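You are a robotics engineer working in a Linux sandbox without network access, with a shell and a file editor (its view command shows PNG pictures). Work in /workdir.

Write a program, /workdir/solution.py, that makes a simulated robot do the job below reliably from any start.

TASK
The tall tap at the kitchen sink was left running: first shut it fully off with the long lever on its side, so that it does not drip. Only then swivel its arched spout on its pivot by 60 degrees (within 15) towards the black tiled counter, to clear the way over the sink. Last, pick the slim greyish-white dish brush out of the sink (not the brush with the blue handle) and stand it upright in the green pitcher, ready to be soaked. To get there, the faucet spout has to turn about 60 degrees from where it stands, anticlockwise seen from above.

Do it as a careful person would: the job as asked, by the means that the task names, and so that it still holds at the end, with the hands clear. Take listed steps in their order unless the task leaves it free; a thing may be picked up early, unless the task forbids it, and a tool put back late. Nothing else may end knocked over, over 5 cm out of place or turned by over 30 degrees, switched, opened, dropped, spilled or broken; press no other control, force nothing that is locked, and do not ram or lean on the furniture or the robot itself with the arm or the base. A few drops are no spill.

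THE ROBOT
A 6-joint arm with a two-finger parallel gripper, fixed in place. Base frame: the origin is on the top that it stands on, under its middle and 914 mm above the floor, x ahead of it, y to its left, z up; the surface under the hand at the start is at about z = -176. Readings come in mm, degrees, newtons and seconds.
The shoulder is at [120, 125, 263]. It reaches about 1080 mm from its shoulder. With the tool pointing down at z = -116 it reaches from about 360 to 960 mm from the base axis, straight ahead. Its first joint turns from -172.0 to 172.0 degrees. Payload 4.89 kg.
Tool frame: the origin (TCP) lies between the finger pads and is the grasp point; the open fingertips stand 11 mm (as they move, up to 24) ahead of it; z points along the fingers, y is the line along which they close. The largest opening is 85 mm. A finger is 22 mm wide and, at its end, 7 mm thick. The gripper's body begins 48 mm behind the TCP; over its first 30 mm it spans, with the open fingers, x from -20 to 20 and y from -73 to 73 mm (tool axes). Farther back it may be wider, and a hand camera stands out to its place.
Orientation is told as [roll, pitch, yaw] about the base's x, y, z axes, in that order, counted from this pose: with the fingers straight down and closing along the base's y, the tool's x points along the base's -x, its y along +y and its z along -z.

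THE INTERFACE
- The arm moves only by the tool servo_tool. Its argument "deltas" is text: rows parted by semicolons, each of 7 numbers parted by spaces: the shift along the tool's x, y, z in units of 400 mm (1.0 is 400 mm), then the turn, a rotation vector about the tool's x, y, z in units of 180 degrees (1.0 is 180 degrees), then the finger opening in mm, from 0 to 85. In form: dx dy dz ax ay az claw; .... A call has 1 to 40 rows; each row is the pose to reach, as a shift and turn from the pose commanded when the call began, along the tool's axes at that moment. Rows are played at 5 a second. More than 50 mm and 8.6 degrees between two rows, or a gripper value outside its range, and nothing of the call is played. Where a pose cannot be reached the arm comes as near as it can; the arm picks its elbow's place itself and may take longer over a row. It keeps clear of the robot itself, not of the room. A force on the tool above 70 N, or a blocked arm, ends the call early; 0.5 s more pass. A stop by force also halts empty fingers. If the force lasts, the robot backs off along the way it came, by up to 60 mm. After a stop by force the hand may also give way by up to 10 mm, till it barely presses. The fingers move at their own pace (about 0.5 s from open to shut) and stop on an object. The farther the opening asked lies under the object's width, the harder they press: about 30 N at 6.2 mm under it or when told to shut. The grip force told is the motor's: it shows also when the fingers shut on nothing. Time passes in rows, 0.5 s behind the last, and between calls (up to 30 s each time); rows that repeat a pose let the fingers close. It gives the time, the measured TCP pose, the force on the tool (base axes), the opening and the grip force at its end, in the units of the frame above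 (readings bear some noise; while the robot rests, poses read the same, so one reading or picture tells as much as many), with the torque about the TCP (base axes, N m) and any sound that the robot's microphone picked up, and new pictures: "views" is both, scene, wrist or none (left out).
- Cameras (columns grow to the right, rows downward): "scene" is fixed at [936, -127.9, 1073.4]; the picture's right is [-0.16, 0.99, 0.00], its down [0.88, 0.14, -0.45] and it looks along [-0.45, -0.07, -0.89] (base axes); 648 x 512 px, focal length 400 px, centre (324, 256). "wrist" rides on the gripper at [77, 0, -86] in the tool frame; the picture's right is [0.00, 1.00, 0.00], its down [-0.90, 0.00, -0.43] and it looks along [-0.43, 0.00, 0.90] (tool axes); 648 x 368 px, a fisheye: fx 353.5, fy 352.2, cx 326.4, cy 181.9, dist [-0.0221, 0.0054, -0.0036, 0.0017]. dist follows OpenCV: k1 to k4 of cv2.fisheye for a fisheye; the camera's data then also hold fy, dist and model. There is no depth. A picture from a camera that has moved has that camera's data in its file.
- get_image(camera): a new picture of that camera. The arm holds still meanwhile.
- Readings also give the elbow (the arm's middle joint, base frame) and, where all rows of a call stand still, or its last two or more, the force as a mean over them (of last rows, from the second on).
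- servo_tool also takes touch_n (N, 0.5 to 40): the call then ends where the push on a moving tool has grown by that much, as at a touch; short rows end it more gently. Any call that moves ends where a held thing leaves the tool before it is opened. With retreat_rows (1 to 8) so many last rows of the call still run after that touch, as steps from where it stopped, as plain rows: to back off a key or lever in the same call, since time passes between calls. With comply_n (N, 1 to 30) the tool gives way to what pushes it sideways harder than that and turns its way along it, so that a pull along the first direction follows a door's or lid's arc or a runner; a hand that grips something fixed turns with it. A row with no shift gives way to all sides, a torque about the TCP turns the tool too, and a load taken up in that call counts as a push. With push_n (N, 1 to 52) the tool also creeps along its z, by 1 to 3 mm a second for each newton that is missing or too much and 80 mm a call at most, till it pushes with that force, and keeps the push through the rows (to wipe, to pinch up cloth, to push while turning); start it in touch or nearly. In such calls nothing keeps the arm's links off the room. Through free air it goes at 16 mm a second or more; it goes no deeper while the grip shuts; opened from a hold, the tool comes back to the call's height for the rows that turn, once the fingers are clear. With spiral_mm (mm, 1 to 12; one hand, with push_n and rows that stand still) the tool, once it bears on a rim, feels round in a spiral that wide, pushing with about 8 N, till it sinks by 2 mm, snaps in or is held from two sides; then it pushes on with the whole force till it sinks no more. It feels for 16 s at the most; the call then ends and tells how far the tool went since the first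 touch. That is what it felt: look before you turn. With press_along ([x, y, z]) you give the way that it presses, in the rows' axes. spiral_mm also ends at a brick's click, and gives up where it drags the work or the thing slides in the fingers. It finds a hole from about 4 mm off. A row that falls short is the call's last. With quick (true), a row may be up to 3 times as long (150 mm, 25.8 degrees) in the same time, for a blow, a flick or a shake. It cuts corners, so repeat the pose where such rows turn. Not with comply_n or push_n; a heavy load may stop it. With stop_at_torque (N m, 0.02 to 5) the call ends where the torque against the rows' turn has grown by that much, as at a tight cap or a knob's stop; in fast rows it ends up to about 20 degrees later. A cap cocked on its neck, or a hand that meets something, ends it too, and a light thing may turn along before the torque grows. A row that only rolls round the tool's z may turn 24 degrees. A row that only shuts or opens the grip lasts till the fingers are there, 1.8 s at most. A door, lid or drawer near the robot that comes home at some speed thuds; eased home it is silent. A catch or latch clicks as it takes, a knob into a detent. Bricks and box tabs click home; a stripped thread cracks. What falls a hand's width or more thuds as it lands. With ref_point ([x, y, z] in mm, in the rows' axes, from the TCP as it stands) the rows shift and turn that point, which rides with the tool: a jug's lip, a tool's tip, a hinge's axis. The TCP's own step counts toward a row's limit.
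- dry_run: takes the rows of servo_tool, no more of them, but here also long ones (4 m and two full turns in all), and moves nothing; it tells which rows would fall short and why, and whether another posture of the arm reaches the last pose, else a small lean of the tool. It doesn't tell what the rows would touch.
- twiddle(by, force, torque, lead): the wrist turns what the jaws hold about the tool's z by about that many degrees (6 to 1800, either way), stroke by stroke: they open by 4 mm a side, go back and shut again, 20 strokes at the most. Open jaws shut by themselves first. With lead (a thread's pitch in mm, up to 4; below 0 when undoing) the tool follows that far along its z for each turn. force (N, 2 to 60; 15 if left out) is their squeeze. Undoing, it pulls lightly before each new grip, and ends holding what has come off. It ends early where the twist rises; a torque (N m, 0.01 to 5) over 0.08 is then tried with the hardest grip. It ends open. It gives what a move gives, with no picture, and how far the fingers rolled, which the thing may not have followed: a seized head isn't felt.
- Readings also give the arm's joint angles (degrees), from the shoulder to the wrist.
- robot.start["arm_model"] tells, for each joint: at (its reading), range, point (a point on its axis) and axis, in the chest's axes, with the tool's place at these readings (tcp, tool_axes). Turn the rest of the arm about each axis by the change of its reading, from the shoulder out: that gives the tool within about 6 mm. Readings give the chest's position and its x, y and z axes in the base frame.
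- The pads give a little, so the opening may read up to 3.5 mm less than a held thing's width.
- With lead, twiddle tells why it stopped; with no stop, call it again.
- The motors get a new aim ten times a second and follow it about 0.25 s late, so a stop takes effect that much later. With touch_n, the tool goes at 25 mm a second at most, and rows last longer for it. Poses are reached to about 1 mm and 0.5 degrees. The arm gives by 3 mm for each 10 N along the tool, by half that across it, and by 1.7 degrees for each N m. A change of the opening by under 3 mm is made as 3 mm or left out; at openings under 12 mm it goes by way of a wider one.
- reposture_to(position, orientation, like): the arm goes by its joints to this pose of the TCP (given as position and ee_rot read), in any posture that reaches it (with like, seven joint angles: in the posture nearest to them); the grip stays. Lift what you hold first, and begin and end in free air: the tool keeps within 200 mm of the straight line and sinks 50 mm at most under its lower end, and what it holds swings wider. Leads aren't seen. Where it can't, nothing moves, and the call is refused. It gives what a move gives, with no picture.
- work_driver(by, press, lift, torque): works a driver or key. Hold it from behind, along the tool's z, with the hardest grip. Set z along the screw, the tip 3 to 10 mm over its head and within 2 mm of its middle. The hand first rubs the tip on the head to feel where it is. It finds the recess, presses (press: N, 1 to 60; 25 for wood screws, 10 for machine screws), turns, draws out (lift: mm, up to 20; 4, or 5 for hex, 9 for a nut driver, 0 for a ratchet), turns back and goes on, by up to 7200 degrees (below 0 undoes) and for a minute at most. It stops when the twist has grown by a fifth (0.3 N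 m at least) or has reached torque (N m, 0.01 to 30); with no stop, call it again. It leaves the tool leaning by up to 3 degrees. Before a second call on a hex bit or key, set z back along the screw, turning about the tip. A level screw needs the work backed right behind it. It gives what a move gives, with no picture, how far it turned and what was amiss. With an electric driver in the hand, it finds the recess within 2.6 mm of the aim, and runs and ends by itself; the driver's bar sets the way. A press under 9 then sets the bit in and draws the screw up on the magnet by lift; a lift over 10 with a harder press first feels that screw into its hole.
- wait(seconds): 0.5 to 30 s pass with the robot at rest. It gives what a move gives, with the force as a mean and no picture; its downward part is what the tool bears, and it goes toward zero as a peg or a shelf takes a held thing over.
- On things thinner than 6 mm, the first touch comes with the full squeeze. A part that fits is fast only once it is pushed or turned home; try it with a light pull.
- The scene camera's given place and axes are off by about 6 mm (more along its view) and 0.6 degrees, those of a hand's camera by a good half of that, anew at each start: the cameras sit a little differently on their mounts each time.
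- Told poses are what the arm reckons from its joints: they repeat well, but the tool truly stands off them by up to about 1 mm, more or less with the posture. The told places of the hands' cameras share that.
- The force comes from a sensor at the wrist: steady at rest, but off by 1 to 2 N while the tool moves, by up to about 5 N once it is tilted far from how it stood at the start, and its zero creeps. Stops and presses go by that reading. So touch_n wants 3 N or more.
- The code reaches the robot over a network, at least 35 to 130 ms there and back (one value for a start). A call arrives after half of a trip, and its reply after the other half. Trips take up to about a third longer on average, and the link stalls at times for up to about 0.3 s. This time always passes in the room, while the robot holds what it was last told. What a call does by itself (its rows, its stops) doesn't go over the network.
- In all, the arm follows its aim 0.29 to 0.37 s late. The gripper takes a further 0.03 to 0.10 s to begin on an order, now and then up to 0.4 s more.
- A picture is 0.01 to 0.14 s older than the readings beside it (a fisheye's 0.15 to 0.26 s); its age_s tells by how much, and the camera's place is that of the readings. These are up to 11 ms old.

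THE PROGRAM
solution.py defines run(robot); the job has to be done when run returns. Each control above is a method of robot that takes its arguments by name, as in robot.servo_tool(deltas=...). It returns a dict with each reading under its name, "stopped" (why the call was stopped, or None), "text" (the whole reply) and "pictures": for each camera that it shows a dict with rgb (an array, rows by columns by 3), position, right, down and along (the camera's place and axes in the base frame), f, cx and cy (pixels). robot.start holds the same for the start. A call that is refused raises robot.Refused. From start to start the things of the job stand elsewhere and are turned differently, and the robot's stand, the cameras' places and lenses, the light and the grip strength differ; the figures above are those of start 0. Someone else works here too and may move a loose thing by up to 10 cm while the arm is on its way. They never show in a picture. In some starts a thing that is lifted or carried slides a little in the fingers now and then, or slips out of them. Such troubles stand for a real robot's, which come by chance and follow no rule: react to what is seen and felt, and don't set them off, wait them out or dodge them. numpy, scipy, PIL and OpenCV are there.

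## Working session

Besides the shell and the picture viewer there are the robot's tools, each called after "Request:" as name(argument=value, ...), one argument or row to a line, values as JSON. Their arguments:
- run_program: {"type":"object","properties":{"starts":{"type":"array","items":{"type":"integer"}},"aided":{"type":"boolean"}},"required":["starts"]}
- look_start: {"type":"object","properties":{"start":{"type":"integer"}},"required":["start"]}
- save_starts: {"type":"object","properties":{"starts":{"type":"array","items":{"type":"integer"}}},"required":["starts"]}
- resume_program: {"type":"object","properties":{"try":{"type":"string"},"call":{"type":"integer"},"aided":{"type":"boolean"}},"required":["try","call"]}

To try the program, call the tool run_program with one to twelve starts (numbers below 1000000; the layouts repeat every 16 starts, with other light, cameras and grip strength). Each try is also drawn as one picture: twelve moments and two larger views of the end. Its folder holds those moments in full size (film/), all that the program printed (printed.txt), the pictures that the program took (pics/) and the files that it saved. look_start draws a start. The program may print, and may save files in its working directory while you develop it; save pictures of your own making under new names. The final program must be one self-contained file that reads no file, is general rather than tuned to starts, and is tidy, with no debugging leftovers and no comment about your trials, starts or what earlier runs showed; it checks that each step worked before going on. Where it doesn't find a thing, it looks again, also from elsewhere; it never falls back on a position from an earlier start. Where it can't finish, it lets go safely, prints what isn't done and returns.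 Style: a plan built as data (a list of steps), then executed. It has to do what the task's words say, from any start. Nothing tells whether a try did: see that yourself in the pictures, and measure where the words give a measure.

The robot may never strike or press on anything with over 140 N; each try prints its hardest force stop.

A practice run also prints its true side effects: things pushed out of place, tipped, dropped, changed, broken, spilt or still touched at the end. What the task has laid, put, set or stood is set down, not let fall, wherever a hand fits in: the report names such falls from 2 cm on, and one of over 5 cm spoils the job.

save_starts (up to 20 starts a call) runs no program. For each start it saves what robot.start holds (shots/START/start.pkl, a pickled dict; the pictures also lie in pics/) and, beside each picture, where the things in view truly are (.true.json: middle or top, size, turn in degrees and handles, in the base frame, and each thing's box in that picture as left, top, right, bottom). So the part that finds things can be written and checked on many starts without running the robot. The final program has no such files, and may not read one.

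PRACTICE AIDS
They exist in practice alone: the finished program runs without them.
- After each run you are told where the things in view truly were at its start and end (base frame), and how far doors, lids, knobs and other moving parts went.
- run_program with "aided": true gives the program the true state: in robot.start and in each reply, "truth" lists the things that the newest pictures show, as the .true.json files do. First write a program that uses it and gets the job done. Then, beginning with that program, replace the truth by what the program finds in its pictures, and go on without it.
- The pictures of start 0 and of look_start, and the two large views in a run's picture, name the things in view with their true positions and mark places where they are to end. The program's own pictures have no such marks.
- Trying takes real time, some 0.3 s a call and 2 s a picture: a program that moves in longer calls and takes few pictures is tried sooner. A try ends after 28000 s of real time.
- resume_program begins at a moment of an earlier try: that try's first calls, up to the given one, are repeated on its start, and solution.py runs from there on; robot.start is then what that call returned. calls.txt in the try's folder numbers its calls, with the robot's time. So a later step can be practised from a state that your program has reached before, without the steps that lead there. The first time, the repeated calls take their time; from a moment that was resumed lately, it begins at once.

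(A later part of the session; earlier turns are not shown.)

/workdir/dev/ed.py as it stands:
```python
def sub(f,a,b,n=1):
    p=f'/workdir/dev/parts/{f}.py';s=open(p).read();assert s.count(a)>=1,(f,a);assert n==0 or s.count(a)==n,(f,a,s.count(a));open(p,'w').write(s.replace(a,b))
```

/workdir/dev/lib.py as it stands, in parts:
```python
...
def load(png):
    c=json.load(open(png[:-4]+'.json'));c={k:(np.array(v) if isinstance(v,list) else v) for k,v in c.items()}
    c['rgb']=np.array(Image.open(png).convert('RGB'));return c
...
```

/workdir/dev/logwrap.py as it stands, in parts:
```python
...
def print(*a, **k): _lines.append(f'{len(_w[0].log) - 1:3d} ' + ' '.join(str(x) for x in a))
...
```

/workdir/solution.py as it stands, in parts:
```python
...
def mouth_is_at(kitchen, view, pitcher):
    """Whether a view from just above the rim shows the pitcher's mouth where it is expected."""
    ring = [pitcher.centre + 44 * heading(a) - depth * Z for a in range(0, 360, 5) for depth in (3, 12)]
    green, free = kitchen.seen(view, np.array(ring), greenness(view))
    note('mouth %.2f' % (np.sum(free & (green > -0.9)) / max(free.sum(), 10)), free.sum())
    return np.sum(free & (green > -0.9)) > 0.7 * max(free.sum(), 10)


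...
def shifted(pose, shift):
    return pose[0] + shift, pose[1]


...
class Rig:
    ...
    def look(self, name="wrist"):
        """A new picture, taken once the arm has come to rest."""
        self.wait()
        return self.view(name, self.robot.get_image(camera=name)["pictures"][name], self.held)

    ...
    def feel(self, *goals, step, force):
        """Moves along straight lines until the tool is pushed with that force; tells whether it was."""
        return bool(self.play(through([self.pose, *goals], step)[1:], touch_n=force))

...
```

```bash
cd /workdir/dev; cat parts/35_things.py; cat probe3.py logwrap.py mk.sh build.sh sm.sh
```

```text
# ---------------------------------------------------------------- the pitcher and the brush

class Pitcher:
    """The green pitcher: where its axis stands, and spheres round it and its handle."""

    def __init__(self, centre, handle_turns):
        self.centre = np.array([*centre[:2], 0.0])
        rim = [(*((PITCHER_RIM - 7) * heading(a) + (PITCHER_TOP - 8) * Z), 9) for a in range(0, 360, 12)]
        handles = [placed(balls(PITCHER_HANDLE, 10), spin(Z, turn), 0.0) for turn in handle_turns]
        self.spheres = placed(np.vstack([rim, balls(PITCHER_BODY), *handles]), np.eye(3), self.centre)


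def greenness(view):
    """From -1 to 1: how much greener each pixel is than steel or wood."""
    red, green, blue = np.moveaxis(cv2.GaussianBlur(view.rgb, (0, 0), 1.0), 2, 0)
    return np.clip(((green - np.maximum(red, blue)) / (green + 12) - 0.06) / 0.05, -1, 1)


def find_pitcher(kitchen, views):
    """The pitcher in the basin, found by its round green rim, or None if these views do not show it."""
    greens, ring = [greenness(view) for view in views], np.array([heading(a) for a in range(0, 360, 8)])
    centres = flat_grid(BASIN[0] + 50, BASIN[1] - 50, BASIN[2] + 50, BASIN[3] - 50, 4.0, PITCHER_TOP)
    for gap in (4.0, 2.2):
        centres, edges, count = centres.reshape(-1, 1, 3), 0.0, 0.0
        for view, green in zip(views, greens):
            (inside, free), (outside, _) = (kitchen.seen(view, centres + (PITCHER_RIM + side) * ring)
                                            for side in (-gap, gap))
            change = np.linalg.norm((inside - outside) * [0.6, 1.0, 1.2], axis=2)
            on_pitcher = kitchen.seen(view, centres + (PITCHER_RIM - 5) * ring, green)[0] > 0
            edges = edges + np.sum(np.tanh(change / 25) * on_pitcher * free, axis=1)
            count = count + free.sum(axis=1)
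        score = edges / np.maximum(count, 0.75 * len(ring))
        centre = centres[np.argmax(score), 0] * [1, 1, 0]
        centres = centre + flat_grid(-6, 6.1, -6, 6.1, 1.0, PITCHER_TOP)
    note('pitcher %.2f' % score.max(), centre)
    if score.max() < 0.45:
        return None

    turns = np.arange(0, 360, 6)
    handles = np.array([placed(balls(PITCHER_HANDLE, 6), spin(Z, turn), centre)[:, :3] for turn in turns])
    likely = np.ones(len(turns))
    for view, green in zip(views, greens):
        values, free = kitchen.seen(view, handles, cv2.dilate(green, np.ones((5, 5))))
        likely = np.minimum(likely, np.where(free, values, 1.0).mean(axis=1))
    return Pitcher(centre, turns[likely > likely.max() - 0.3])


class Brush:
    """The brush as the line from the tail of its rod to the end of its head, which sits a little aside."""

    def __init__(self, tail, direction, aside):
        self.tail, self.direction, self.aside = np.asarray(tail, float), unit(direction), aside

    @classmethod
    def lying(cls, tail, direction, aside=np.zeros(3)):
        """The brush on the basin's floor, from its place and direction as seen from above."""
        tip = tail + BRUSH_LENGTH * direction
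        tail, tip = (np.r_[end[:2], floor_height(end) + lift] for end, lift in ((tail, ROD_RADIUS), (tip, 12)))
        return cls(tail, tip - tail, aside)

    def seen_from(self, pose):
        """The same brush in the frame of this pose."""
        position, axes = pose
        return Brush((self.tail - position) @ axes, self.direction @ axes, self.aside @ axes)

    def carried_by(self, pose):
        """The brush, so far given in the frame of this pose, in the frame that the pose is given in."""
        position, axes = pose
        return Brush(position + axes @ self.tail, axes @ self.direction, axes @ self.aside)

    def at(self, distance):
        return self.tail + distance * self.direction

    @property
    def tip(self):
        return self.at(BRUSH_LENGTH) + self.aside

    @property
    def spheres(self):
        neck = BRUSH_LENGTH - HEAD_LENGTH
        return np.vstack([balls([(*self.at(3), 6), (*self.at(neck), 6)], 10),
                          balls([(*self.at(neck + 10) + self.aside, 15), (*self.tip - 12 * self.direction, 15)], 10)])


def shade(view, blur=0.6):
    """The picture's brightness and tints in a form that does not depend on the light's strength."""
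    colour = cv2.GaussianBlur(view.colour, (0, 0), blur)
    level = colour[..., :1] + 20
    return np.dstack([np.log(level), colour[..., 1:] / level * np.float32([0.5, 1.0])])


def brush_sightings(kitchen, view):
    """For each direction, the likeliest place of a brush lying in the basin, as pairs (score, brush).

    The view is redrawn as a map of the floor, which is searched for a long pair of edges with a box at one end.
    """
    step, margin = 1.5, 30
    grid = flat_grid(BASIN[0] - margin, BASIN[1] + margin, BASIN[2] - margin, BASIN[3] + margin, step, 0)
    grid[..., 2] = floor_height(grid) + 10
    floor, free = kitchen.seen(view, grid, shade(view, 0.9)[..., :2].copy())
    free &= kitchen.seen(view, grid, cv2.dilate(greenness(view), np.ones((5, 5))))[0] < 0.5
    dx, dy = (cv2.Sobel(floor, -1, *order) * np.float32(free / 8)[..., None] for order in ((1, 0), (0, 1)))
    height, width = grid.shape[:2]
    neck, offsets, found = BRUSH_LENGTH - HEAD_LENGTH, (-HEAD_OFFSET, 0, HEAD_OFFSET), []

    def mean(image, long, wide):
        return cv2.blur(image, (round(long / step) | 1, round(wide / step) | 1))

    def at(image, along, across):
        return np.roll(image, (-round(across / step), -round(along / step)), axis=(0, 1))

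    for angle in np.arange(0, 180, 1.5):
        cos, sin, _ = np.float32(heading(angle))
        size = np.int32([abs(cos) * width + sin * height, sin * width + abs(cos) * height])
        to_grid = np.array([[cos, -sin], [sin, cos]])
        to_grid = np.c_[to_grid, np.array([width, height]) / 2 - to_grid @ size / 2]
        sides, ends = (cv2.warpAffine(np.tanh(cv2.magnitude(*cv2.split(slope)) / 0.065), to_grid, tuple(size),
                                      flags=cv2.INTER_LINEAR | cv2.WARP_INVERSE_MAP)
                       for slope in (cos * dy - sin * dx, cos * dx + sin * dy))
        pair = np.minimum(at(sides, 0, ROD_RADIUS), at(sides, 0, -ROD_RADIUS))
        rod = mean(pair - 0.25 * (at(sides, 0, 13) + at(sides, 0, -13)) - 1.1 * mean(ends, 1, 6), neck - 8, 1)
        long_side, short_side = mean(sides, HEAD_LENGTH - 8, 3), mean(ends, 3, HEAD_WIDTH - 6)
        box = ((at(long_side, 0, HEAD_WIDTH / 2) + at(long_side, 0, -HEAD_WIDTH / 2)
                + at(short_side, HEAD_LENGTH / 2, 0) + at(short_side, -HEAD_LENGTH / 2, 0)) / 4
               - mean(sides + ends, HEAD_LENGTH - 14, HEAD_WIDTH - 14))
        boxes = np.array([at(box, 0, offset) for offset in offsets])
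        box, cut_off, goes_on = boxes.max(axis=0), mean(ends, 3, 7), mean(pair, 30, 1)
        for sign in (1, -1):
            head = at(box, sign * BRUSH_LENGTH / 2, 0)
            score = (np.minimum(rod, head) + 0.4 * (rod + head) + 0.2 * at(cut_off, -sign * neck / 2, 0)
                     - 0.25 * at(goes_on, -sign * (neck / 2 + 22), 0))
            _, top, _, (column, row) = cv2.minMaxLoc(score)
            middle = grid[0, 0] + np.r_[to_grid @ [column, row, 1] * step, 0]
            offset = offsets[np.argmax(boxes[:, row, (column + round(sign * BRUSH_LENGTH / 2 / step)) % size[0]])]
            brush = Brush.lying(middle - sign * neck / 2 * heading(angle), sign * heading(angle),
                                offset * heading(angle + 90))
            if in_basin(brush.tail) and in_basin(brush.tip):
                found.append((top, brush))
    return found


def likeliest_brush(sightings):
    """The brush that the views agree on best, if any, and its lead over the best one elsewhere.

    Reflections in the steel look like a rod, too, but they wander from view to view.
    """
    seen = [(index, score, brush) for index, found in enumerate(sightings) for score, brush in found]
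    if not seen:
        return None, 0.0
    views, scores, brushes = (np.array(column) for column in zip(*seen))
    ends = np.array([np.r_[brush.tail, brush.at(BRUSH_LENGTH)] for brush in brushes])
    apart = cdist(ends, ends)
    support = np.mean([np.max((apart < 20) * (views == view) * scores, axis=1) for view in set(views)], axis=0)
    best = np.argmax(support + 0.001 * scores)
    lead = support[best] - support[apart[best] > 60].max(initial=0.0)
    note('brush %.2f' % support[best], brushes[best].tail, brushes[best].direction * 100, 'lead %.2f' % lead)
    return (brushes[best], lead) if support[best] > 0.3 else (None, 0.0)


def rod_edges(kitchen, view, middles, directions):
    """The contrast at both edges of a rod that runs through these points."""
    side = unit(np.cross(directions, middles - kitchen.camera(view)[0]))
    sides = np.stack([side, -side], axis=-2)
    pixels, further = (kitchen.project(view, middles[..., None, :] + (ROD_RADIUS + more) * sides) for more in (0, 1))
    image, across = shade(view), unit(further - pixels)
    return np.linalg.norm(sample(image, pixels + across) - sample(image, pixels - across), axis=-1)


def clearest_rod(kitchen, view, points, directions, stations):
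    """Which of these lines is the rod's, and how clearly (0 to 1).

    Each line is given by a point and a direction; the stations are distances from that point.
    Unlike its mirror image in the steel, the rod keeps its colour along its length.
    """
    middles = points[:, None] + stations[:, None] * directions[:, None]
    edges = rod_edges(kitchen, view, middles, directions[:, None])
    colours = sample(shade(view), kitchen.project(view, middles))
    patchy = np.tanh(np.linalg.norm(colours[:, 3:] - colours[:, :-3], axis=2) / 0.1).mean(axis=1)
    best = np.argmax(np.mean(edges / (edges.max(axis=0) + 0.05), axis=(1, 2)) - 0.8 * patchy)
    return best, np.tanh(np.median(edges[best], axis=0) / 0.1).mean()


def combinations(*ranges):
    """All combinations of these values, as one column for each range."""
    return [grid.reshape(-1, 1) for grid in np.meshgrid(*ranges)]


def refind_lying_brush(kitchen, view, brush):
    """The brush from a close view of its tail half, or None if it no longer lies where it lay."""
    across = unit(np.cross(Z, brush.direction))
    offsets, turns = combinations(np.arange(-12, 12.1, 0.5), np.radians(np.arange(-4, 4.1, 0.5)))
    points, directions = brush.at(70) + offsets * across, unit(brush.direction + turns * across)
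    best, clarity = clearest_rod(kitchen, view, points, directions, np.arange(-50, 71, 4))
    brush = Brush(points[best] - 70 * directions[best], directions[best], brush.aside)
    distances = np.arange(-38, 38.1, 0.5)
    edges = np.tanh(rod_edges(kitchen, view, brush.at(distances[:, None]), brush.direction) / 0.1).mean(axis=1)
    begins = np.convolve(edges, np.repeat([1, -1], 30) / 30, "valid")
    note('lying %.2f %.2f' % (clarity, begins.max()), offsets[best], np.degrees(turns[best]), distances[30 + np.argmax(begins)])
    tail = brush.at(distances[30 + np.argmax(begins)]) if begins.max() > 0.2 else brush.tail
    return Brush(tail, brush.direction, brush.aside) if clarity > 0.5 else None


def measure_held_brush(kitchen, view, pose, held):
    """The held brush in the tool's frame; the rod's width tells how far it has swung between the pads."""
    position, axes = pose
    length = -held.tail[0] / held.direction[0]
    offsets, swings, skews = combinations(np.arange(-1.5, 1.6, 0.25), np.radians(np.arange(-15, 60, 1.0)),
                                          np.arange(-0.03, 0.031, 0.005))
    points, directions = held.at(length) * Z + offsets * Y, unit(np.cos(swings) * X + np.sin(swings) * Z + skews * Y)
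    best, clarity = clearest_rod(kitchen, view, position + points @ axes.T, directions @ axes.T, np.arange(24, 86, 3))
    note('held %.2f' % clarity, np.degrees(swings[best]), offsets[best], skews[best] * 100)
    return Brush(points[best] - length * directions[best], directions[best], held.aside) if clarity > 0.6 else None


def mouth_is_at(kitchen, view, pitcher):
    """Whether a view from just above the rim shows the pitcher's mouth where it is expected."""
    ring = [pitcher.centre + 44 * heading(a) - depth * Z for a in range(0, 360, 5) for depth in (3, 12)]
    green, free = kitchen.seen(view, np.array(ring), greenness(view))
    note('mouth %.2f' % (np.sum(free & (green > -0.9)) / max(free.sum(), 10)), free.sum())
    return np.sum(free & (green > -0.9)) > 0.7 * max(free.sum(), 10)


def rod_stands_in(kitchen, view, pitcher):
    """Whether a view from above shows the white rod within the pitcher's dark mouth."""
    disc = flat_grid(-PITCHER_RIM, PITCHER_RIM, -PITCHER_RIM, PITCHER_RIM, 1.0, PITCHER_TOP).reshape(-1, 3)
    radius = np.hypot(*disc[:, :2].T)
    colour, free = kitchen.seen(view, pitcher.centre + disc)
    rim = np.median(colour[(radius > PITCHER_RIM - 7) & (radius < PITCHER_RIM - 2), 0])
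    white = free & (colour[:, 0] > 1.3 * rim) & (colour[:, 2] < 0.15 * colour[:, 0])
    note('stands %.3f' % white[radius < PITCHER_RIM - 9].mean())
    return white[radius < PITCHER_RIM - 9].mean() > 0.015



_take, _drops = take, []
def take(rig, *grip):
    rng = np.random.default_rng(int(abs(rig.reading['t']) * 1000))
    _take(rig, *grip)
    if len(_drops) < 3:
        _drops.append(1)
        p, a = rig.pose
        for _ in range(50):
            b = spin(Z, rng.normal() * 18) @ spin(a[:, 1], rng.normal() * 8) @ a
            goal = (p + [rng.normal() * 25, rng.normal() * 15, -rng.uniform(0, 120)], b)
            if rig.clearance(through([rig.pose, goal], 30)) > 5:
                rig.move(goal); break
        print('DROP', rig.pose[0]); rig.set_opening(30); rig.held = None; rig.set_opening(0)
        raise Trouble('dropped')


# ---- development wrapper
class _Log:
    def __init__(s, r):
        s._r = r; s.start = r.start; s.Refused = r.Refused; s.log = [('start', {}, s._lite(r.start))]
    def _lite(s, o):
        o = dict(o); o['pictures'] = {n: {**p, 'rgb': cv2.imencode('.png', np.ascontiguousarray(p['rgb']))[1]} for n, p in (o.get('pictures') or {}).items()}
        return o
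    def __getattr__(s, n):
        def f(**kw):
            o = getattr(s._r, n)(**kw); s.log.append((n, kw, s._lite(o)))
            odd = [l for l in o['text'].split('\n') if not l.startswith(('t:', 'position', 'ee_rot', 'wrist_f', 'mean f', 'moment', 'opening', 'gripper_f', 'joint', 'elbow', 'chest')) and 'changed by as much' not in l]
            if n != 'get_image' and odd and 'every row' not in odd[0]: print('!!', n[:3], str(odd)[:150])
            return o
        return f
_run, _lines, _w = run, [], []
def print(*a, **k): _lines.append(f'{len(_w[0].log) - 1:3d} ' + ' '.join(str(x) for x in a))
def run(robot):
    import pickle
    np.set_printoptions(suppress=True, precision=1, linewidth=200)
    _w.append(_Log(robot))
    try: _run(_w[0])
    finally: pickle.dump(_w[0].log, open('log.pkl', 'wb')); open('notes.txt', 'w').write('\n'.join(_lines) + '\n')
cd /workdir/dev; sh build.sh; cat sol.py logwrap.py > ../solution.py
#!/bin/bash
cd /workdir/dev; cat parts/*.py > sol.py
# summary of a run: only what is out of the ordinary
for d in /workdir/runs/$1_*; do python - $d <<'P'
import sys,re
d=sys.argv[1];L=open(d+'/notes.txt').read().split('\n');o=[]
for l in L:
    l=re.sub(' +',' ',l).strip();w=l.split(' ')
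    if len(w)<2 or w[1] in('roomiest','done:','first') or re.search(r"\['stops so far: \d+'\]$",l):continue
    if w[1] in('fit','lever','spout','brush','pitcher','held','mouth','stands','lying','floor','seated') and len(sys.argv)<3:
        k=w[1]
        if k=='fit' and float(w[2])>.68:continue
        if k=='lever' and abs(float(w[2]))<1.6 and float(w[3])>.2:continue
        if k=='spout' and 57<=float(w[2])<=59.5 and float(w[3])>.2:continue
        if k=='brush':
            if float(w[-1])>.3 and re.search(r'\[ ?(8[6789]|9[0-4])\.\d* 3(2[89]|3\d)',l):continue
        if k=='pitcher':
            p=[float(x) for x in re.findall(r'-?[\d.]+',l.split('[')[1])[:2]];last=globals().get('pp',p);pp=p
            if float(w[2])>.6 and abs(p[0]-last[0])+abs(p[1]-last[1])<9:continue
        if k=='held' and float(w[2])>.93 and 12<float(l.split('[')[1].split(']')[0])<23:continue
        if k=='mouth' and float(w[2])>.8:continue
        if k=='stands' and (float(w[2])>.09 or float(w[2])==0):continue
        if k=='lying' and float(w[2])>.85 and float(w[3])>.55:continue
        if k=='floor' and w[2:4]==['False','True'] and abs(float(l.strip(']').split()[-1]))<2.5:continue
        if k=='seated' and -2<float(l.strip(']').split()[-1])<5.5:continue
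    o.append(l[:140].replace('the commanded pose is now the measured one',''))
print('==',d.split('/')[-1],'|'.join(o)[:1500])
P
done
```

```bash
cd /workdir/dev; cat dv.py | head -60; python - <<'E'
import pickle
for r,idx in (('022_start126',[(57,64),(80,86),(127,134),(176,182)]),('022_start135',[(50,58),(119,125)])):
    L=pickle.load(open(f'/workdir/runs/{r}/log.pkl','rb'))
    print(r)
    for a,b in idx:
        for i in range(a,b):
            n,kw,o=L[i]
            print(i,n,'rows',kw.get('deltas','').count(';')+1,o.get('t'),o.get('position'),o.get('opening'),o.get('gripper_force'),o.get('wrist_force'),o.get('moment'),(o.get('stopped') or '')[:50])
        print()
E
grep -c . /workdir/runs/022_start135/notes.txt; tail -40 /workdir/runs/022_start135/notes.txt | cut -c1-160
```

```text
import lib,time,sys,re,ast,glob,pickle
from sol import *
import sol
np.set_printoptions(suppress=True,precision=1,linewidth=200)
def mkviews(d,arm):
    q=np.array(d['joint angles'])[Arm.MOVING]
    R=Rotation.from_euler('xyz',d['ee_rot'],degrees=True).as_matrix()@DOWN
    H=placed(hand_spheres(d['opening']),R,np.array(d['position']))
    S=np.vstack([*arm.links(q),H,STAND])
    return {n:View(n,p,(np.array(d['position']),R),S) for n,p in d['pictures'].items()}
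def overlay(k,v,parts=('sink','lever','spout'),scale=1,extra=()):
    im=cv2.resize((v.rgb*(.6+.4*v.free[...,None])).astype(np.uint8),None,fx=scale,fy=scale,interpolation=cv2.INTER_CUBIC)
    P=[o[0] for o,_ in k.outlines(v,k.state,parts)]+list(extra)
    for p in P:
        for uv in k.project(v,p): cv2.circle(im,np.int32(((uv+.5)*scale-.5)*16),16,(0,255,255),-1,cv2.LINE_AA,4)
    return im
def readlog(run):
    L=pickle.load(open(glob.glob(f'/workdir/runs/{run:03d}_*/log.pkl')[0] if isinstance(run,int) else f'/workdir/runs/{run}/log.pkl','rb'))
    for _,_,o in L:
        for p in o['pictures'].values(): p['rgb']=cv2.imdecode(p['rgb'],cv2.IMREAD_UNCHANGED)
    return L
class Fake:
    def __init__(s,start): s.start=start
def logviews(L):
    rig=Rig(Fake(L[0][2]));out=[]
    for i,(n,kw,o) in enumerate(L):
        if 'position' in o and n!='get_image': rig.reading=o
        for c,p in o['pictures'].items():
            v=rig.view(c,p);v.call=i;out.append(v)
    return rig,out
def gaps(S,obs):
    d=np.maximum(BLOCKS[:,0]-S[:,None,:3],S[:,None,:3]-BLOCKS[:,1])
    b=(np.linalg.norm(np.maximum(d,0),axis=2)+np.minimum(d.max(2),0)-S[:,3:]).min(0)
    o={f'blk{i}':x for i,x in enumerate(b)}
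    for n,O in obs.items(): o[n]=(np.linalg.norm(S[:,None,:3]-O[None,:,:3],axis=2)-S[:,3:]-O[:,3]).min()
    return o
def runviews(r):
    L=readlog(r);rig,V=logviews(L);st=int(r.split('start')[1].split('_')[0])
    k,g=locate_sink(V[:4]);k.fit([(v,['sink','spout']) for v in V[:5]],(6,4,3,2));rig.kitchen=k;k.state[4:6]=0,57
    return rig,k,V
def cached(r):
    L=readlog(r);rig,V=logviews(L);rig.kitchen.state=pickle.load(open('states.pkl','rb'))[r];return rig,rig.kitchen,V,L
OLD=list(pickle.load(open('/workdir/dev/states.pkl','rb')))
022_start126
57 servo_tool rows 15 99.2 [699.1, -90.7, -140.5] 31.7 0.2 [0.5, 0.2, 0.4] [-0.02, 0.08, 0.0] 
58 servo_tool rows 13 101.7 [698.9, -90.7, -150.9] 31.7 0.1 [0.6, 0.6, 0.4] [-0.06, 0.11, 0.0] stopped in row 9: the force on the tool changed by
59 servo_tool rows 2 102.9 [698.8, -90.7, -148.8] 31.7 0.0 [1.1, 0.6, 0.2] [-0.07, 0.16, -0.03] 
60 servo_tool rows 4 104.8 [698.9, -90.7, -148.8] 11.9 25.1 [0.9, 0.4, 0.0] [-0.01, 0.12, 0.0] 
61 servo_tool rows 5 106.6 [698.9, -90.4, -118.4] 11.9 24.2 [1.1, 0.2, -0.4] [0.06, 0.14, -0.04] 
62 servo_tool rows 11 107.9 [698.4, -90.3, -48.7] 0.0 20.0 [0.5, 0.5, -0.4] [-0.09, 0.08, -0.02] stopped in row 4: the held thing left the tool; th
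63 servo_tool rows 7 110.1 [698.2, -90.2, 65.2] 0.0 20.2 [0.8, 0.6, 0.3] [-0.07, 0.13, -0.03] 

80 servo_tool rows 16 137.2 [708.6, -98.9, -139.7] 32.0 0.1 [0.7, 0.5, 0.7] [-0.03, 0.1, -0.01] 
81 servo_tool rows 13 139.9 [708.2, -98.7, -151.0] 32.0 0.0 [0.9, 1.0, 0.7] [-0.09, 0.15, -0.02] stopped in row 10: the force on the tool changed b
82 servo_tool rows 2 141.0 [708.0, -98.9, -148.6] 32.0 0.1 [1.0, 0.8, 0.2] [-0.11, 0.15, -0.03] 
83 servo_tool rows 4 142.8 [708.1, -98.9, -148.5] 11.9 25.4 [0.9, 0.3, 0.2] [-0.02, 0.13, -0.04] 
84 servo_tool rows 5 144.6 [708.2, -98.5, -118.5] 0.0 20.2 [0.7, 0.4, 0.4] [-0.03, 0.1, -0.04] stopped in row 5: the held thing left the tool; th
85 servo_tool rows 11 147.5 [707.9, -98.2, 64.8] 0.0 20.5 [0.6, -0.3, -0.1] [0.04, 0.09, -0.03] 

127 servo_tool rows 2 216.0 [754.0, -83.7, -69.7] 32.0 0.0 [0.4, 0.2, -0.2] [-0.03, 0.05, -0.01] 
128 servo_tool rows 15 219.7 [753.8, -83.7, -139.7] 32.0 0.0 [0.2, 0.4, 0.4] [-0.02, 0.03, 0.01] 
129 servo_tool rows 13 222.4 [754.3, -83.8, -150.8] 32.0 0.1 [0.6, 0.1, 0.1] [-0.02, 0.09, 0.0] stopped in row 10: the force on the tool changed b
130 servo_tool rows 2 223.6 [754.0, -83.6, -148.2] 32.0 0.1 [0.2, 0.2, -0.2] [-0.02, 0.04, -0.01] 
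131 servo_tool rows 4 225.5 [754.0, -83.5, -148.2] 11.9 25.1 [0.3, 0.6, -0.6] [-0.08, 0.05, -0.01] 
132 servo_tool rows 5 226.9 [753.6, -84.0, -118.5] 0.0 20.1 [0.8, -0.1, -0.3] [0.01, 0.12, -0.03] stopped in row 5: the held thing left the tool; th
133 servo_tool rows 11 229.8 [752.9, -83.6, 64.6] 0.0 20.2 [0.6, 0.4, -0.1] [-0.05, 0.11, -0.03] 

176 servo_tool rows 16 303.6 [728.7, -77.4, -140.5] 32.0 0.1 [0.3, 0.3, 0.5] [-0.01, 0.02, 0.0] 
177 servo_tool rows 13 306.1 [728.7, -77.1, -150.9] 32.0 0.0 [0.6, 0.3, -0.3] [-0.05, 0.09, 0.0] stopped in row 9: the force on the tool changed by
178 servo_tool rows 2 307.2 [728.4, -77.4, -148.9] 32.0 0.1 [0.1, -0.2, -0.3] [0.04, 0.02, -0.01] 
179 servo_tool rows 4 309.0 [728.5, -77.4, -148.8] 11.9 24.7 [0.5, 0.1, -0.1] [0.03, 0.05, 0.0] 
180 servo_tool rows 5 310.4 [728.1, -77.9, -119.0] 0.0 18.5 [0.3, 0.0, -0.7] [-0.02, 0.08, -0.02] stopped in row 5: the held thing left the tool; th
181 servo_tool rows 11 313.3 [727.9, -78.2, 64.8] 0.0 18.7 [0.4, 0.4, -0.7] [-0.06, 0.08, -0.02] 

022_start135
50 servo_tool rows 2 90.0 [702.2, -198.8, -67.2] 31.6 0.0 [-1.1, -0.2, 1.5] [0.1, -0.16, 0.08] 
51 servo_tool rows 15 93.7 [702.4, -198.2, -137.3] 31.6 0.0 [-0.9, 0.0, 1.7] [0.07, -0.12, 0.06] 
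52 servo_tool rows 13 96.5 [702.3, -198.2, -150.0] 31.6 0.1 [-1.2, -0.4, 1.6] [0.1, -0.14, 0.07] stopped in row 11: the force on the tool changed b
53 servo_tool rows 2 97.6 [702.3, -198.4, -148.2] 31.6 0.1 [-1.0, -0.2, 1.0] [0.07, -0.13, 0.06] 
54 servo_tool rows 4 99.4 [702.2, -198.3, -147.4] 12.1 23.1 [-0.8, -0.1, 1.0] [0.09, -0.11, 0.06] 
55 servo_tool rows 5 101.1 [701.7, -198.8, -117.7] 12.1 22.9 [-0.3, -0.8, -0.1] [0.15, -0.05, 0.02] 
56 servo_tool rows 11 102.6 [702.2, -198.9, -37.7] 0.0 18.5 [-0.6, -0.1, 0.6] [0.04, -0.08, 0.02] stopped in row 5: the held thing left the tool; th
57 servo_tool rows 7 104.7 [701.8, -198.6, 64.7] 0.0 18.8 [-0.4, -0.5, 0.3] [0.1, -0.07, 0.03] 

119 servo_tool rows 15 218.7 [591.2, -107.5, -138.4] 31.9 0.0 [-0.5, -0.1, 1.4] [0.08, -0.07, 0.04] 
120 servo_tool rows 13 221.4 [590.9, -107.6, -150.2] 31.9 0.0 [-0.6, 0.0, 1.8] [0.04, -0.09, 0.04] stopped in row 10: the force on the tool changed b
121 servo_tool rows 2 222.6 [590.8, -107.3, -148.2] 31.9 0.0 [-0.6, -0.1, 0.8] [0.04, -0.07, 0.05] 
122 servo_tool rows 4 224.3 [590.8, -107.3, -148.2] 12.1 22.9 [-0.3, -0.4, 0.9] [0.07, -0.03, 0.02] 
123 servo_tool rows 5 225.8 [590.5, -107.2, -118.3] 0.0 18.4 [0.0, -0.2, 0.5] [0.03, 0.0, 0.0] stopped in row 5: the held thing left the tool; th
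124 servo_tool rows 11 228.8 [590.1, -107.0, 64.5] 0.0 18.2 [-0.9, -0.4, 0.0] [0.06, -0.12, 0.03] 

175
208 roomiest 0 
211 brush 0.25 [-252.5   81.3 -172. ] [94.3 33.4  0.1] lead 0.03
211 pitcher 0.91 [196. 316.   0.]
211 stands 0.000
212 roomiest 14 
215 brush 0.26 [  34.8  304.4 -175.2] [-99.9  -2.6   3.1] lead 0.03
215 pitcher 0.79 [195. 316.   0.]
215 stands 0.000
216 roomiest 80 
219 brush 0.31 [  34.5  297.5 -175.6] [-99.9   0.    3.2] lead 0.09
219 pitcher 0.81 [196. 317.   0.]
219 stands 0.000
220 roomiest 94 
223 brush 0.31 [  25.8  302.7 -175.3] [-99.9  -2.6   3.2] lead 0.08
223 pitcher 0.71 [197. 317.   0.]
223 stands 0.000
223 done: find the brush and the pitcher
223 roomiest 34 (45, 15, 0)
223 done: make room for the hand at the brush's tail
223 roomiest 34 (45, 15, 0)
224 roomiest 10 
227 lying 0.70 0.37 [-2.] [4.] 0.5
230 lying 0.74 0.27 [1.5] [-3.] -8.5
233 floor False True [0.6 1.5 2.4]
239 held 0.85 [35.] [-0.2] [-0.5]
239 done: pick up the brush
243 roomiest 6 
246 pitcher 0.74 [196. 316.   0.]
246 roomiest 41 (-15, 8)
247 roomiest 5 
250 held 1.00 [36.] [-0.2] [-0.5]
250 roomiest 41 (-15, 8)
251 roomiest 10 
255 seated [-12.    2.4   2.2]
257 mouth 0.97 109
257 done: set the brush down in the pitcher
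261 roomiest 46 
264 pitcher 0.64 [199. 317.   0.]
264 stands 0.162
264 done: leave the brush standing in the pitcher
```

```bash
cd /workdir/dev; cat > s1.py <<'E'
import pickle,glob,sys
import numpy as np
rows=[]
for f in sorted(glob.glob('/workdir/runs/0[12]*_*/log.pkl')):
    r=f.split('/')[-2]
    if int(r[:3])<int(sys.argv[1]):continue
    L=pickle.load(open(f,'rb'));out=[]
    for i,(n,kw,o) in enumerate(L[:-3]):
        if n=='servo_tool' and 'opening' in L[i-1][2] and L[i-1][2]['opening']>28 and o['opening']<17 and o['position'][2]<-120:
            a,b=L[i+1][2],L[i+2][2]
            s='ok'
            for j,c in enumerate((a,b)):
                if 'left the tool' in (c.get('stopped') or ''): s='SLIP%d@%.0f'%(j,c['position'][2]-o['position'][2]);break
            out.append('%.0fN/%.1f/z%.0f %s'%(o['gripper_force'],o['opening'],o['position'][2],s))
    print(r,' | '.join(out))
E
python s1.py 12
```

```text
013_start100 31N/12.0/z-148 ok
013_start101 45N/12.0/z-148 ok
013_start102 22N/12.0/z-148 SLIP0@30 | 21N/12.0/z-148 ok
013_start103 22N/11.9/z-150 ok | 18N/0.0/z-135 ok | 22N/11.9/z-147 ok
013_start104 42N/12.0/z-148 ok
013_start105 
013_start106 25N/12.0/z-148 ok
013_start107 22N/12.2/z-148 ok
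013_start108 39N/12.0/z-147 ok
013_start109 21N/11.9/z-148 ok
013_start19 43N/11.9/z-148 ok
013_start21 42N/12.1/z-147 ok
017_start0 
018_start103 21N/11.9/z-148 SLIP1@206
018_start105 22N/12.0/z-148 ok
018_start110 40N/12.0/z-148 ok
018_start111 37N/12.1/z-148 ok
018_start112 30N/11.9/z-148 ok
018_start113 27N/12.0/z-148 ok
018_start208 
018_start22 
018_start243 38N/12.1/z-147 SLIP1@137 | 38N/12.1/z-149 ok
018_start245 34N/12.0/z-149 SLIP1@99 | 33N/12.0/z-149 ok
018_start247 41N/12.0/z-149 ok
018_start252 21N/12.2/z-147 ok
020_start114 41N/12.0/z-148 ok
020_start115 40N/12.0/z-147 ok | 40N/12.0/z-148 ok | 40N/12.0/z-148 ok | 40N/12.0/z-148 ok
020_start116 27N/12.2/z-148 ok | 28N/12.2/z-150 ok
020_start208 34N/12.1/z-148 ok | 27N/0.0/z-148 ok | 27N/0.0/z-148 ok | 28N/0.0/z-149 ok | 28N/0.0/z-150 ok
020_start22 24N/12.0/z-148 ok | 19N/0.0/z-148 ok | 20N/0.0/z-148 ok | 19N/0.0/z-148 ok | 21N/0.0/z-148 ok | 20N/0.0/z-148 ok | 20N/0.0/z-148 ok
020_start247 41N/12.0/z-149 ok | 41N/12.0/z-150 ok | 41N/12.0/z-151 ok | 29N/0.0/z-149 ok | 32N/0.0/z-149 ok
021_start103 22N/11.9/z-148 ok | 22N/11.9/z-148 ok
021_start117 38N/12.0/z-148 ok
021_start118 41N/12.0/z-148 ok
021_start119 38N/11.9/z-150 ok | 38N/11.9/z-147 ok | 38N/11.9/z-148 SLIP1@131 | 38N/11.9/z-148 ok
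021_start208 34N/12.1/z-148 SLIP1@85 | 34N/12.1/z-148 ok
021_start22 25N/12.0/z-149 ok
021_start230 27N/12.1/z-148 ok
021_start243 38N/12.1/z-148 ok
021_start247 41N/12.0/z-149 ok | 41N/12.0/z-149 ok
021_start37 40N/12.0/z-148 ok
022_start120 41N/12.2/z-148 ok | 41N/12.2/z-150 ok | 41N/12.2/z-150 ok | 41N/12.2/z-148 ok
022_start121 36N/12.0/z-148 ok | 36N/12.0/z-150 ok | 36N/12.0/z-150 ok
022_start122 40N/12.0/z-148 ok | 40N/12.0/z-148 ok | 40N/12.0/z-150 ok | 40N/12.0/z-150 ok | 40N/12.0/z-148 ok | 40N/12.0/z-147 ok
022_start123 44N/11.9/z-147 ok | 44N/11.9/z-149 ok | 43N/11.9/z-147 ok | 44N/11.9/z-150 ok | 44N/11.9/z-147 ok
022_start124 23N/12.0/z-148 ok | 23N/12.0/z-149 ok | 22N/12.0/z-149 ok | 23N/11.5/z-151 ok | 23N/12.0/z-148 ok
022_start125 42N/12.0/z-148 ok | 42N/12.0/z-148 ok | 41N/12.0/z-148 ok | 42N/11.5/z-150 ok | 42N/12.0/z-148 ok
022_start126 25N/11.9/z-149 SLIP1@100 | 25N/11.9/z-148 SLIP0@30 | 25N/11.9/z-149 ok | 25N/11.9/z-148 SLIP0@30 | 25N/11.9/z-149 ok | 25N/11.9/z-149 SLIP0@30 | 25N/11.9/z-148 ok
022_start135 23N/12.1/z-147 SLIP1@110 | 23N/12.1/z-148 ok | 23N/12.1/z-148 ok | 23N/12.1/z-148 SLIP0@30 | 22N/12.1/z-148 ok | 22N/12.1/z-148 ok | 23N/12.1/z-148 ok
```

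```bash
cd /workdir; sed -n '/^155/,$p' runs/022_start122/notes.txt | grep -v roomiest | cut -c1-170 | head -80
```

```text
155 lying 0.92 0.37 [4.] [-0.5] 21.5
158 lying 0.72 0.08 [-0.5] [0.5] -10.0
161 floor False True [0.3 1.1 0.9]
167 held 0.77 [13.] [0.2] [-0.5]
167 done: pick up the brush
171 pitcher 0.77 [221. 153.   0.]
175 held 1.00 [14.] [0.5] [-0.5]
186 pitcher 0.78 [221. 153.   0.]
190 held 1.00 [16.] [0.5] [0.]
201 pitcher 0.82 [221. 153.   0.]
205 held 1.00 [13.] [0.] [0.5]
219 floor False True [-0.3  1.5  3.5]
228 brush 0.30 [  29.6  301.6 -175.4] [-99.9  -0.3   3.2] lead 0.16
228 pitcher 0.77 [221. 150.   0.]
228 stands 0.000
232 brush 0.20 [  29.6  301.6 -175.4] [-99.9  -0.3   3.2] lead 0.01
232 pitcher 0.79 [222. 152.   0.]
232 stands 0.000
236 brush 0.28 [  55.5  300.5 -175.4] [-100.     0.     2.9] lead 0.06
236 pitcher 0.83 [222. 153.   0.]
236 stands 0.000
240 brush 0.35 [  55.5  300.5 -175.4] [-100.     0.     2.9] lead 0.12
240 pitcher 0.82 [221. 153.   0.]
240 stands 0.000
244 brush 0.36 [  55.5  300.5 -175.4] [-100.     0.     2.9] lead 0.17
244 pitcher 0.82 [221. 153.   0.]
244 stands 0.000
244 done: find the brush and the pitcher
244 done: make room for the hand at the brush's tail
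248 lying 0.96 0.71 [-0.5] [0.5] -2.5
251 lying 0.90 0.32 [-0.5] [0.] -1.5
254 floor False True [-2.  -0.3  2.1]
260 held 0.66 [52.] [-0.2] [-1.5]
260 done: pick up the brush
267 pitcher 0.77 [221. 155.   0.]
272 held 1.00 [13.] [0.5] [0.]
277 seated [-10.5   8.7   0.4]
279 mouth 0.92 118
279 done: set the brush down in the pitcher
286 pitcher 0.64 [223. 152.   0.]
286 stands 0.152
286 done: leave the brush standing in the pitcher
```

```bash
cd /workdir/dev; sed -n '/^167/,/^228/p' ../runs/022_start122/notes.txt | cut -c1-170; python - <<'E'
import pickle
L=pickle.load(open('/workdir/runs/022_start122/log.pkl','rb'))
for i in range(154,222):
    n,kw,o=L[i]
    if n=='dry_run':continue
    print(i,n[:5],kw.get('deltas','').count(';')+1,o.get('position'),o.get('ee_rot'),o.get('opening'),o.get('wrist_force'),(o.get('stopped') or '')[:50])
E
```

```text
167 held 0.77 [13.] [0.2] [-0.5]
167 done: pick up the brush
168 roomiest 8 
171 pitcher 0.77 [221. 153.   0.]
171 roomiest 35 (-45, 8)
172 roomiest 10 
175 held 1.00 [14.] [0.5] [-0.5]
175 roomiest 39 (-45, 8)
176 roomiest 10 
183 roomiest 10 
186 pitcher 0.78 [221. 153.   0.]
186 roomiest 39 (-45, 8)
187 roomiest 9 
190 held 1.00 [16.] [0.5] [0.]
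190 roomiest 39 (-45, 8)
191 roomiest 10 
198 roomiest 10 
201 pitcher 0.82 [221. 153.   0.]
201 roomiest 39 (-45, 8)
202 roomiest 9 
205 held 1.00 [13.] [0.] [0.5]
205 roomiest 35 (-45, 8)
206 roomiest 10 
210 roomiest 36 (45, 15, 0)
210 roomiest 39 
215 roomiest 3 
219 floor False True [-0.3  1.5  3.5]
223 roomiest 20 
228 brush 0.30 [  29.6  301.6 -175.4] [-99.9  -0.3   3.2] lead 0.16
154 wait 1 [601.5, -90.3, 73.4] [0.1, 16.9, 0.2] 31.6 [0.4, 0.4, -0.4] 
155 get_i 1 None None None None 
156 servo 31 [580.0, -93.4, -70.6] [0.1, 16.9, -0.3] 31.6 [0.3, 0.0, 0.2] 
157 wait 1 [580.0, -93.4, -70.6] [0.1, 16.9, -0.3] 31.6 [0.5, -0.1, 0.3] 
158 get_i 1 None None None None 
159 servo 2 [580.0, -93.4, -70.6] [0.1, 16.9, -0.3] 31.6 [0.2, 0.1, 0.4] 
160 servo 16 [580.0, -92.7, -140.6] [0.1, 16.9, -0.3] 31.6 [0.9, 0.4, -0.6] 
161 servo 14 [580.4, -92.9, -150.3] [0.1, 16.9, -0.3] 31.6 [0.1, -0.2, 0.0] stopped in row 9: the force on the tool changed by
162 servo 2 [580.1, -92.9, -148.2] [0.1, 16.9, -0.3] 31.6 [-0.4, -0.2, -0.3] 
163 servo 4 [580.1, -92.9, -148.3] [0.1, 16.9, -0.2] 12.0 [-0.4, -0.5, -0.3] 
164 servo 5 [579.5, -92.7, -118.3] [0.1, 16.8, -0.3] 12.0 [-0.1, -0.4, -0.7] 
165 servo 11 [579.0, -92.4, 70.9] [0.1, 16.8, -0.3] 12.0 [0.7, 0.1, -0.9] 
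166 wait 1 [579.0, -92.4, 70.7] [0.1, 16.8, -0.3] 12.0 [0.9, -0.1, -0.7] 
167 get_i 1 None None None None 
169 servo 9 [639.4, -152.0, 248.4] [-44.5, -6.1, 6.2] 12.0 [0.8, -0.1, -0.9] 
170 wait 1 [639.4, -152.1, 248.1] [-44.4, -6.0, 6.2] 12.0 [0.8, -0.1, -0.7] 
171 get_i 1 None None None None 
173 servo 12 [838.3, -244.6, 285.2] [1.1, -69.0, -46.0] 12.0 [-1.9, -0.1, -1.1] 
174 wait 1 [838.3, -244.4, 285.5] [1.0, -69.0, -45.9] 12.0 [-1.8, 0.1, -1.3] 
175 get_i 1 None None None None 
177 servo 2 [838.2, -244.5, 286.3] [1.1, -68.2, -46.0] 12.0 [-0.9, -0.8, -1.0] 
178 servo 40 [831.0, -237.6, 94.9] [1.1, -68.1, -45.9] 12.0 [-1.7, -0.7, -0.9] 
179 servo 5 [829.7, -234.7, 75.8] [1.1, -68.1, -46.0] 12.0 [-1.3, -1.0, -1.0] 
180 servo 17 [829.4, -234.8, 52.3] [1.1, -68.1, -46.0] 12.0 [-1.3, -0.8, -0.5] 
181 servo 13 [829.3, -234.0, 273.1] [1.1, -68.1, -46.0] 12.0 [-0.8, -0.1, -0.6] 
184 servo 19 [639.9, -152.2, 248.0] [-44.5, -6.0, 6.1] 12.0 [-0.2, -0.2, -0.8] 
185 wait 1 [639.9, -152.0, 248.2] [-44.5, -6.0, 6.1] 12.0 [-0.4, -0.3, -0.5] 
186 get_i 1 None None None None 
188 servo 12 [838.2, -245.0, 285.8] [0.7, -67.8, -45.6] 12.0 [-1.0, 0.1, -0.4] 
189 wait 1 [838.1, -244.8, 285.9] [0.6, -67.8, -45.6] 12.0 [-0.9, 0.3, -0.4] 
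190 get_i 1 None None None None 
192 servo 2 [838.3, -244.7, 286.5] [0.4, -66.0, -45.4] 12.0 [-0.9, -0.6, -0.8] 
193 servo 40 [830.8, -236.7, 90.6] [0.4, -66.0, -45.4] 12.0 [-1.1, -0.5, -0.3] 
194 servo 4 [829.8, -235.3, 76.4] [0.4, -66.0, -45.4] 12.0 [-1.2, -0.3, -0.8] 
195 servo 17 [830.0, -235.4, 52.7] [0.4, -66.0, -45.4] 12.0 [-0.5, 0.2, -0.2] 
196 servo 13 [830.1, -234.1, 274.0] [0.4, -66.0, -45.4] 12.0 [-1.8, -0.3, -0.6] 
199 servo 19 [639.7, -152.0, 247.8] [-44.6, -6.0, 6.0] 12.0 [0.1, -0.3, 0.2] 
200 wait 1 [639.7, -151.8, 248.0] [-44.6, -6.0, 6.0] 12.0 [-0.1, -0.3, 0.2] 
201 get_i 1 None None None None 
203 servo 12 [838.3, -245.1, 286.4] [-0.1, -65.7, -44.6] 12.0 [-1.1, -0.4, -0.7] 
204 wait 1 [838.2, -244.8, 286.4] [0.6, -66.1, -45.2] 12.0 [-1.3, 0.2, -0.8] 
205 get_i 1 None None None None 
207 servo 2 [838.6, -244.6, 285.6] [-0.8, -68.9, -44.0] 12.0 [-1.7, -0.5, -0.8] 
208 servo 40 [831.2, -236.2, 89.4] [-0.8, -68.9, -44.0] 12.0 [-1.0, -0.4, -0.4] 
209 servo 4 [829.6, -235.0, 75.1] [-0.7, -68.9, -44.0] 12.0 [-0.8, -0.9, -0.3] 
210 servo 17 [829.6, -234.6, 51.2] [-0.7, -68.9, -44.0] 12.0 [-0.4, 0.2, -0.6] 
211 servo 13 [829.6, -233.6, 272.5] [-0.8, -68.8, -44.0] 12.0 [-1.1, -0.9, -1.3] 
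216 servo 26 [600.5, -90.5, 73.7] [0.1, 14.7, 0.5] 12.0 [0.6, 0.4, -0.5] 
217 servo 40 [600.9, -90.0, -121.9] [0.0, 14.7, 0.5] 12.0 [0.7, 0.0, -0.5] 
218 servo 5 [600.8, -89.9, -140.9] [0.0, 15.1, 0.5] 12.0 [1.3, 0.3, 0.1] 
219 servo 14 [600.8, -89.4, -148.1] [0.0, 15.0, 0.5] 12.0 [0.6, -0.2, 0.3] stopped in row 8: the force on the tool changed by
220 servo 2 [600.6, -89.4, -145.6] [0.0, 14.7, 0.5] 12.0 [-0.2, 0.0, -1.4] 
221 servo 4 [600.7, -89.3, -145.7] [0.0, 14.7, 0.5] 31.6 [-0.2, 0.3, -1.1] 
```

```bash
cd /workdir/dev; python - <<'E'
from ed import sub
sub('70_brush','rig.feel(shifted(seated, -12 * Z), step=1.5, force=3)','rig.feel(shifted(seated, -32 * Z), step=1.5, force=3)')
sub('70_brush','''    if np.hypot(*offset[:2]) > 40 or not -6 < offset[2] < 45:
        return False
    # An early landing is right if the rod has slid down between the pads, and wrong if the pitcher has moved.
    return mouth_is_at(rig.kitchen, rig.look(), rig.pitcher) or offset[2] < 6''','''    if np.hypot(*offset[:2]) > 40 or offset[2] > 45:
        return False
    # An early or late landing is right if the rod has slid between the pads, and wrong if the pitcher has moved.
    return mouth_is_at(rig.kitchen, rig.look(), rig.pitcher) or abs(offset[2]) < 6''')
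sub('80_plan','SETBACKS = 6','SETBACKS = 12')
E
sh mk.sh; tail -5 ../solution.py | cut -c1-100; grep -c DROP ../solution.py
```

```text
    import pickle
    np.set_printoptions(suppress=True, precision=1, linewidth=200)
    _w.append(_Log(robot))
    try: _run(_w[0])
    finally: pickle.dump(_w[0].log, open('log.pkl', 'wb')); open('notes.txt', 'w').write('\n'.join(_
0
```

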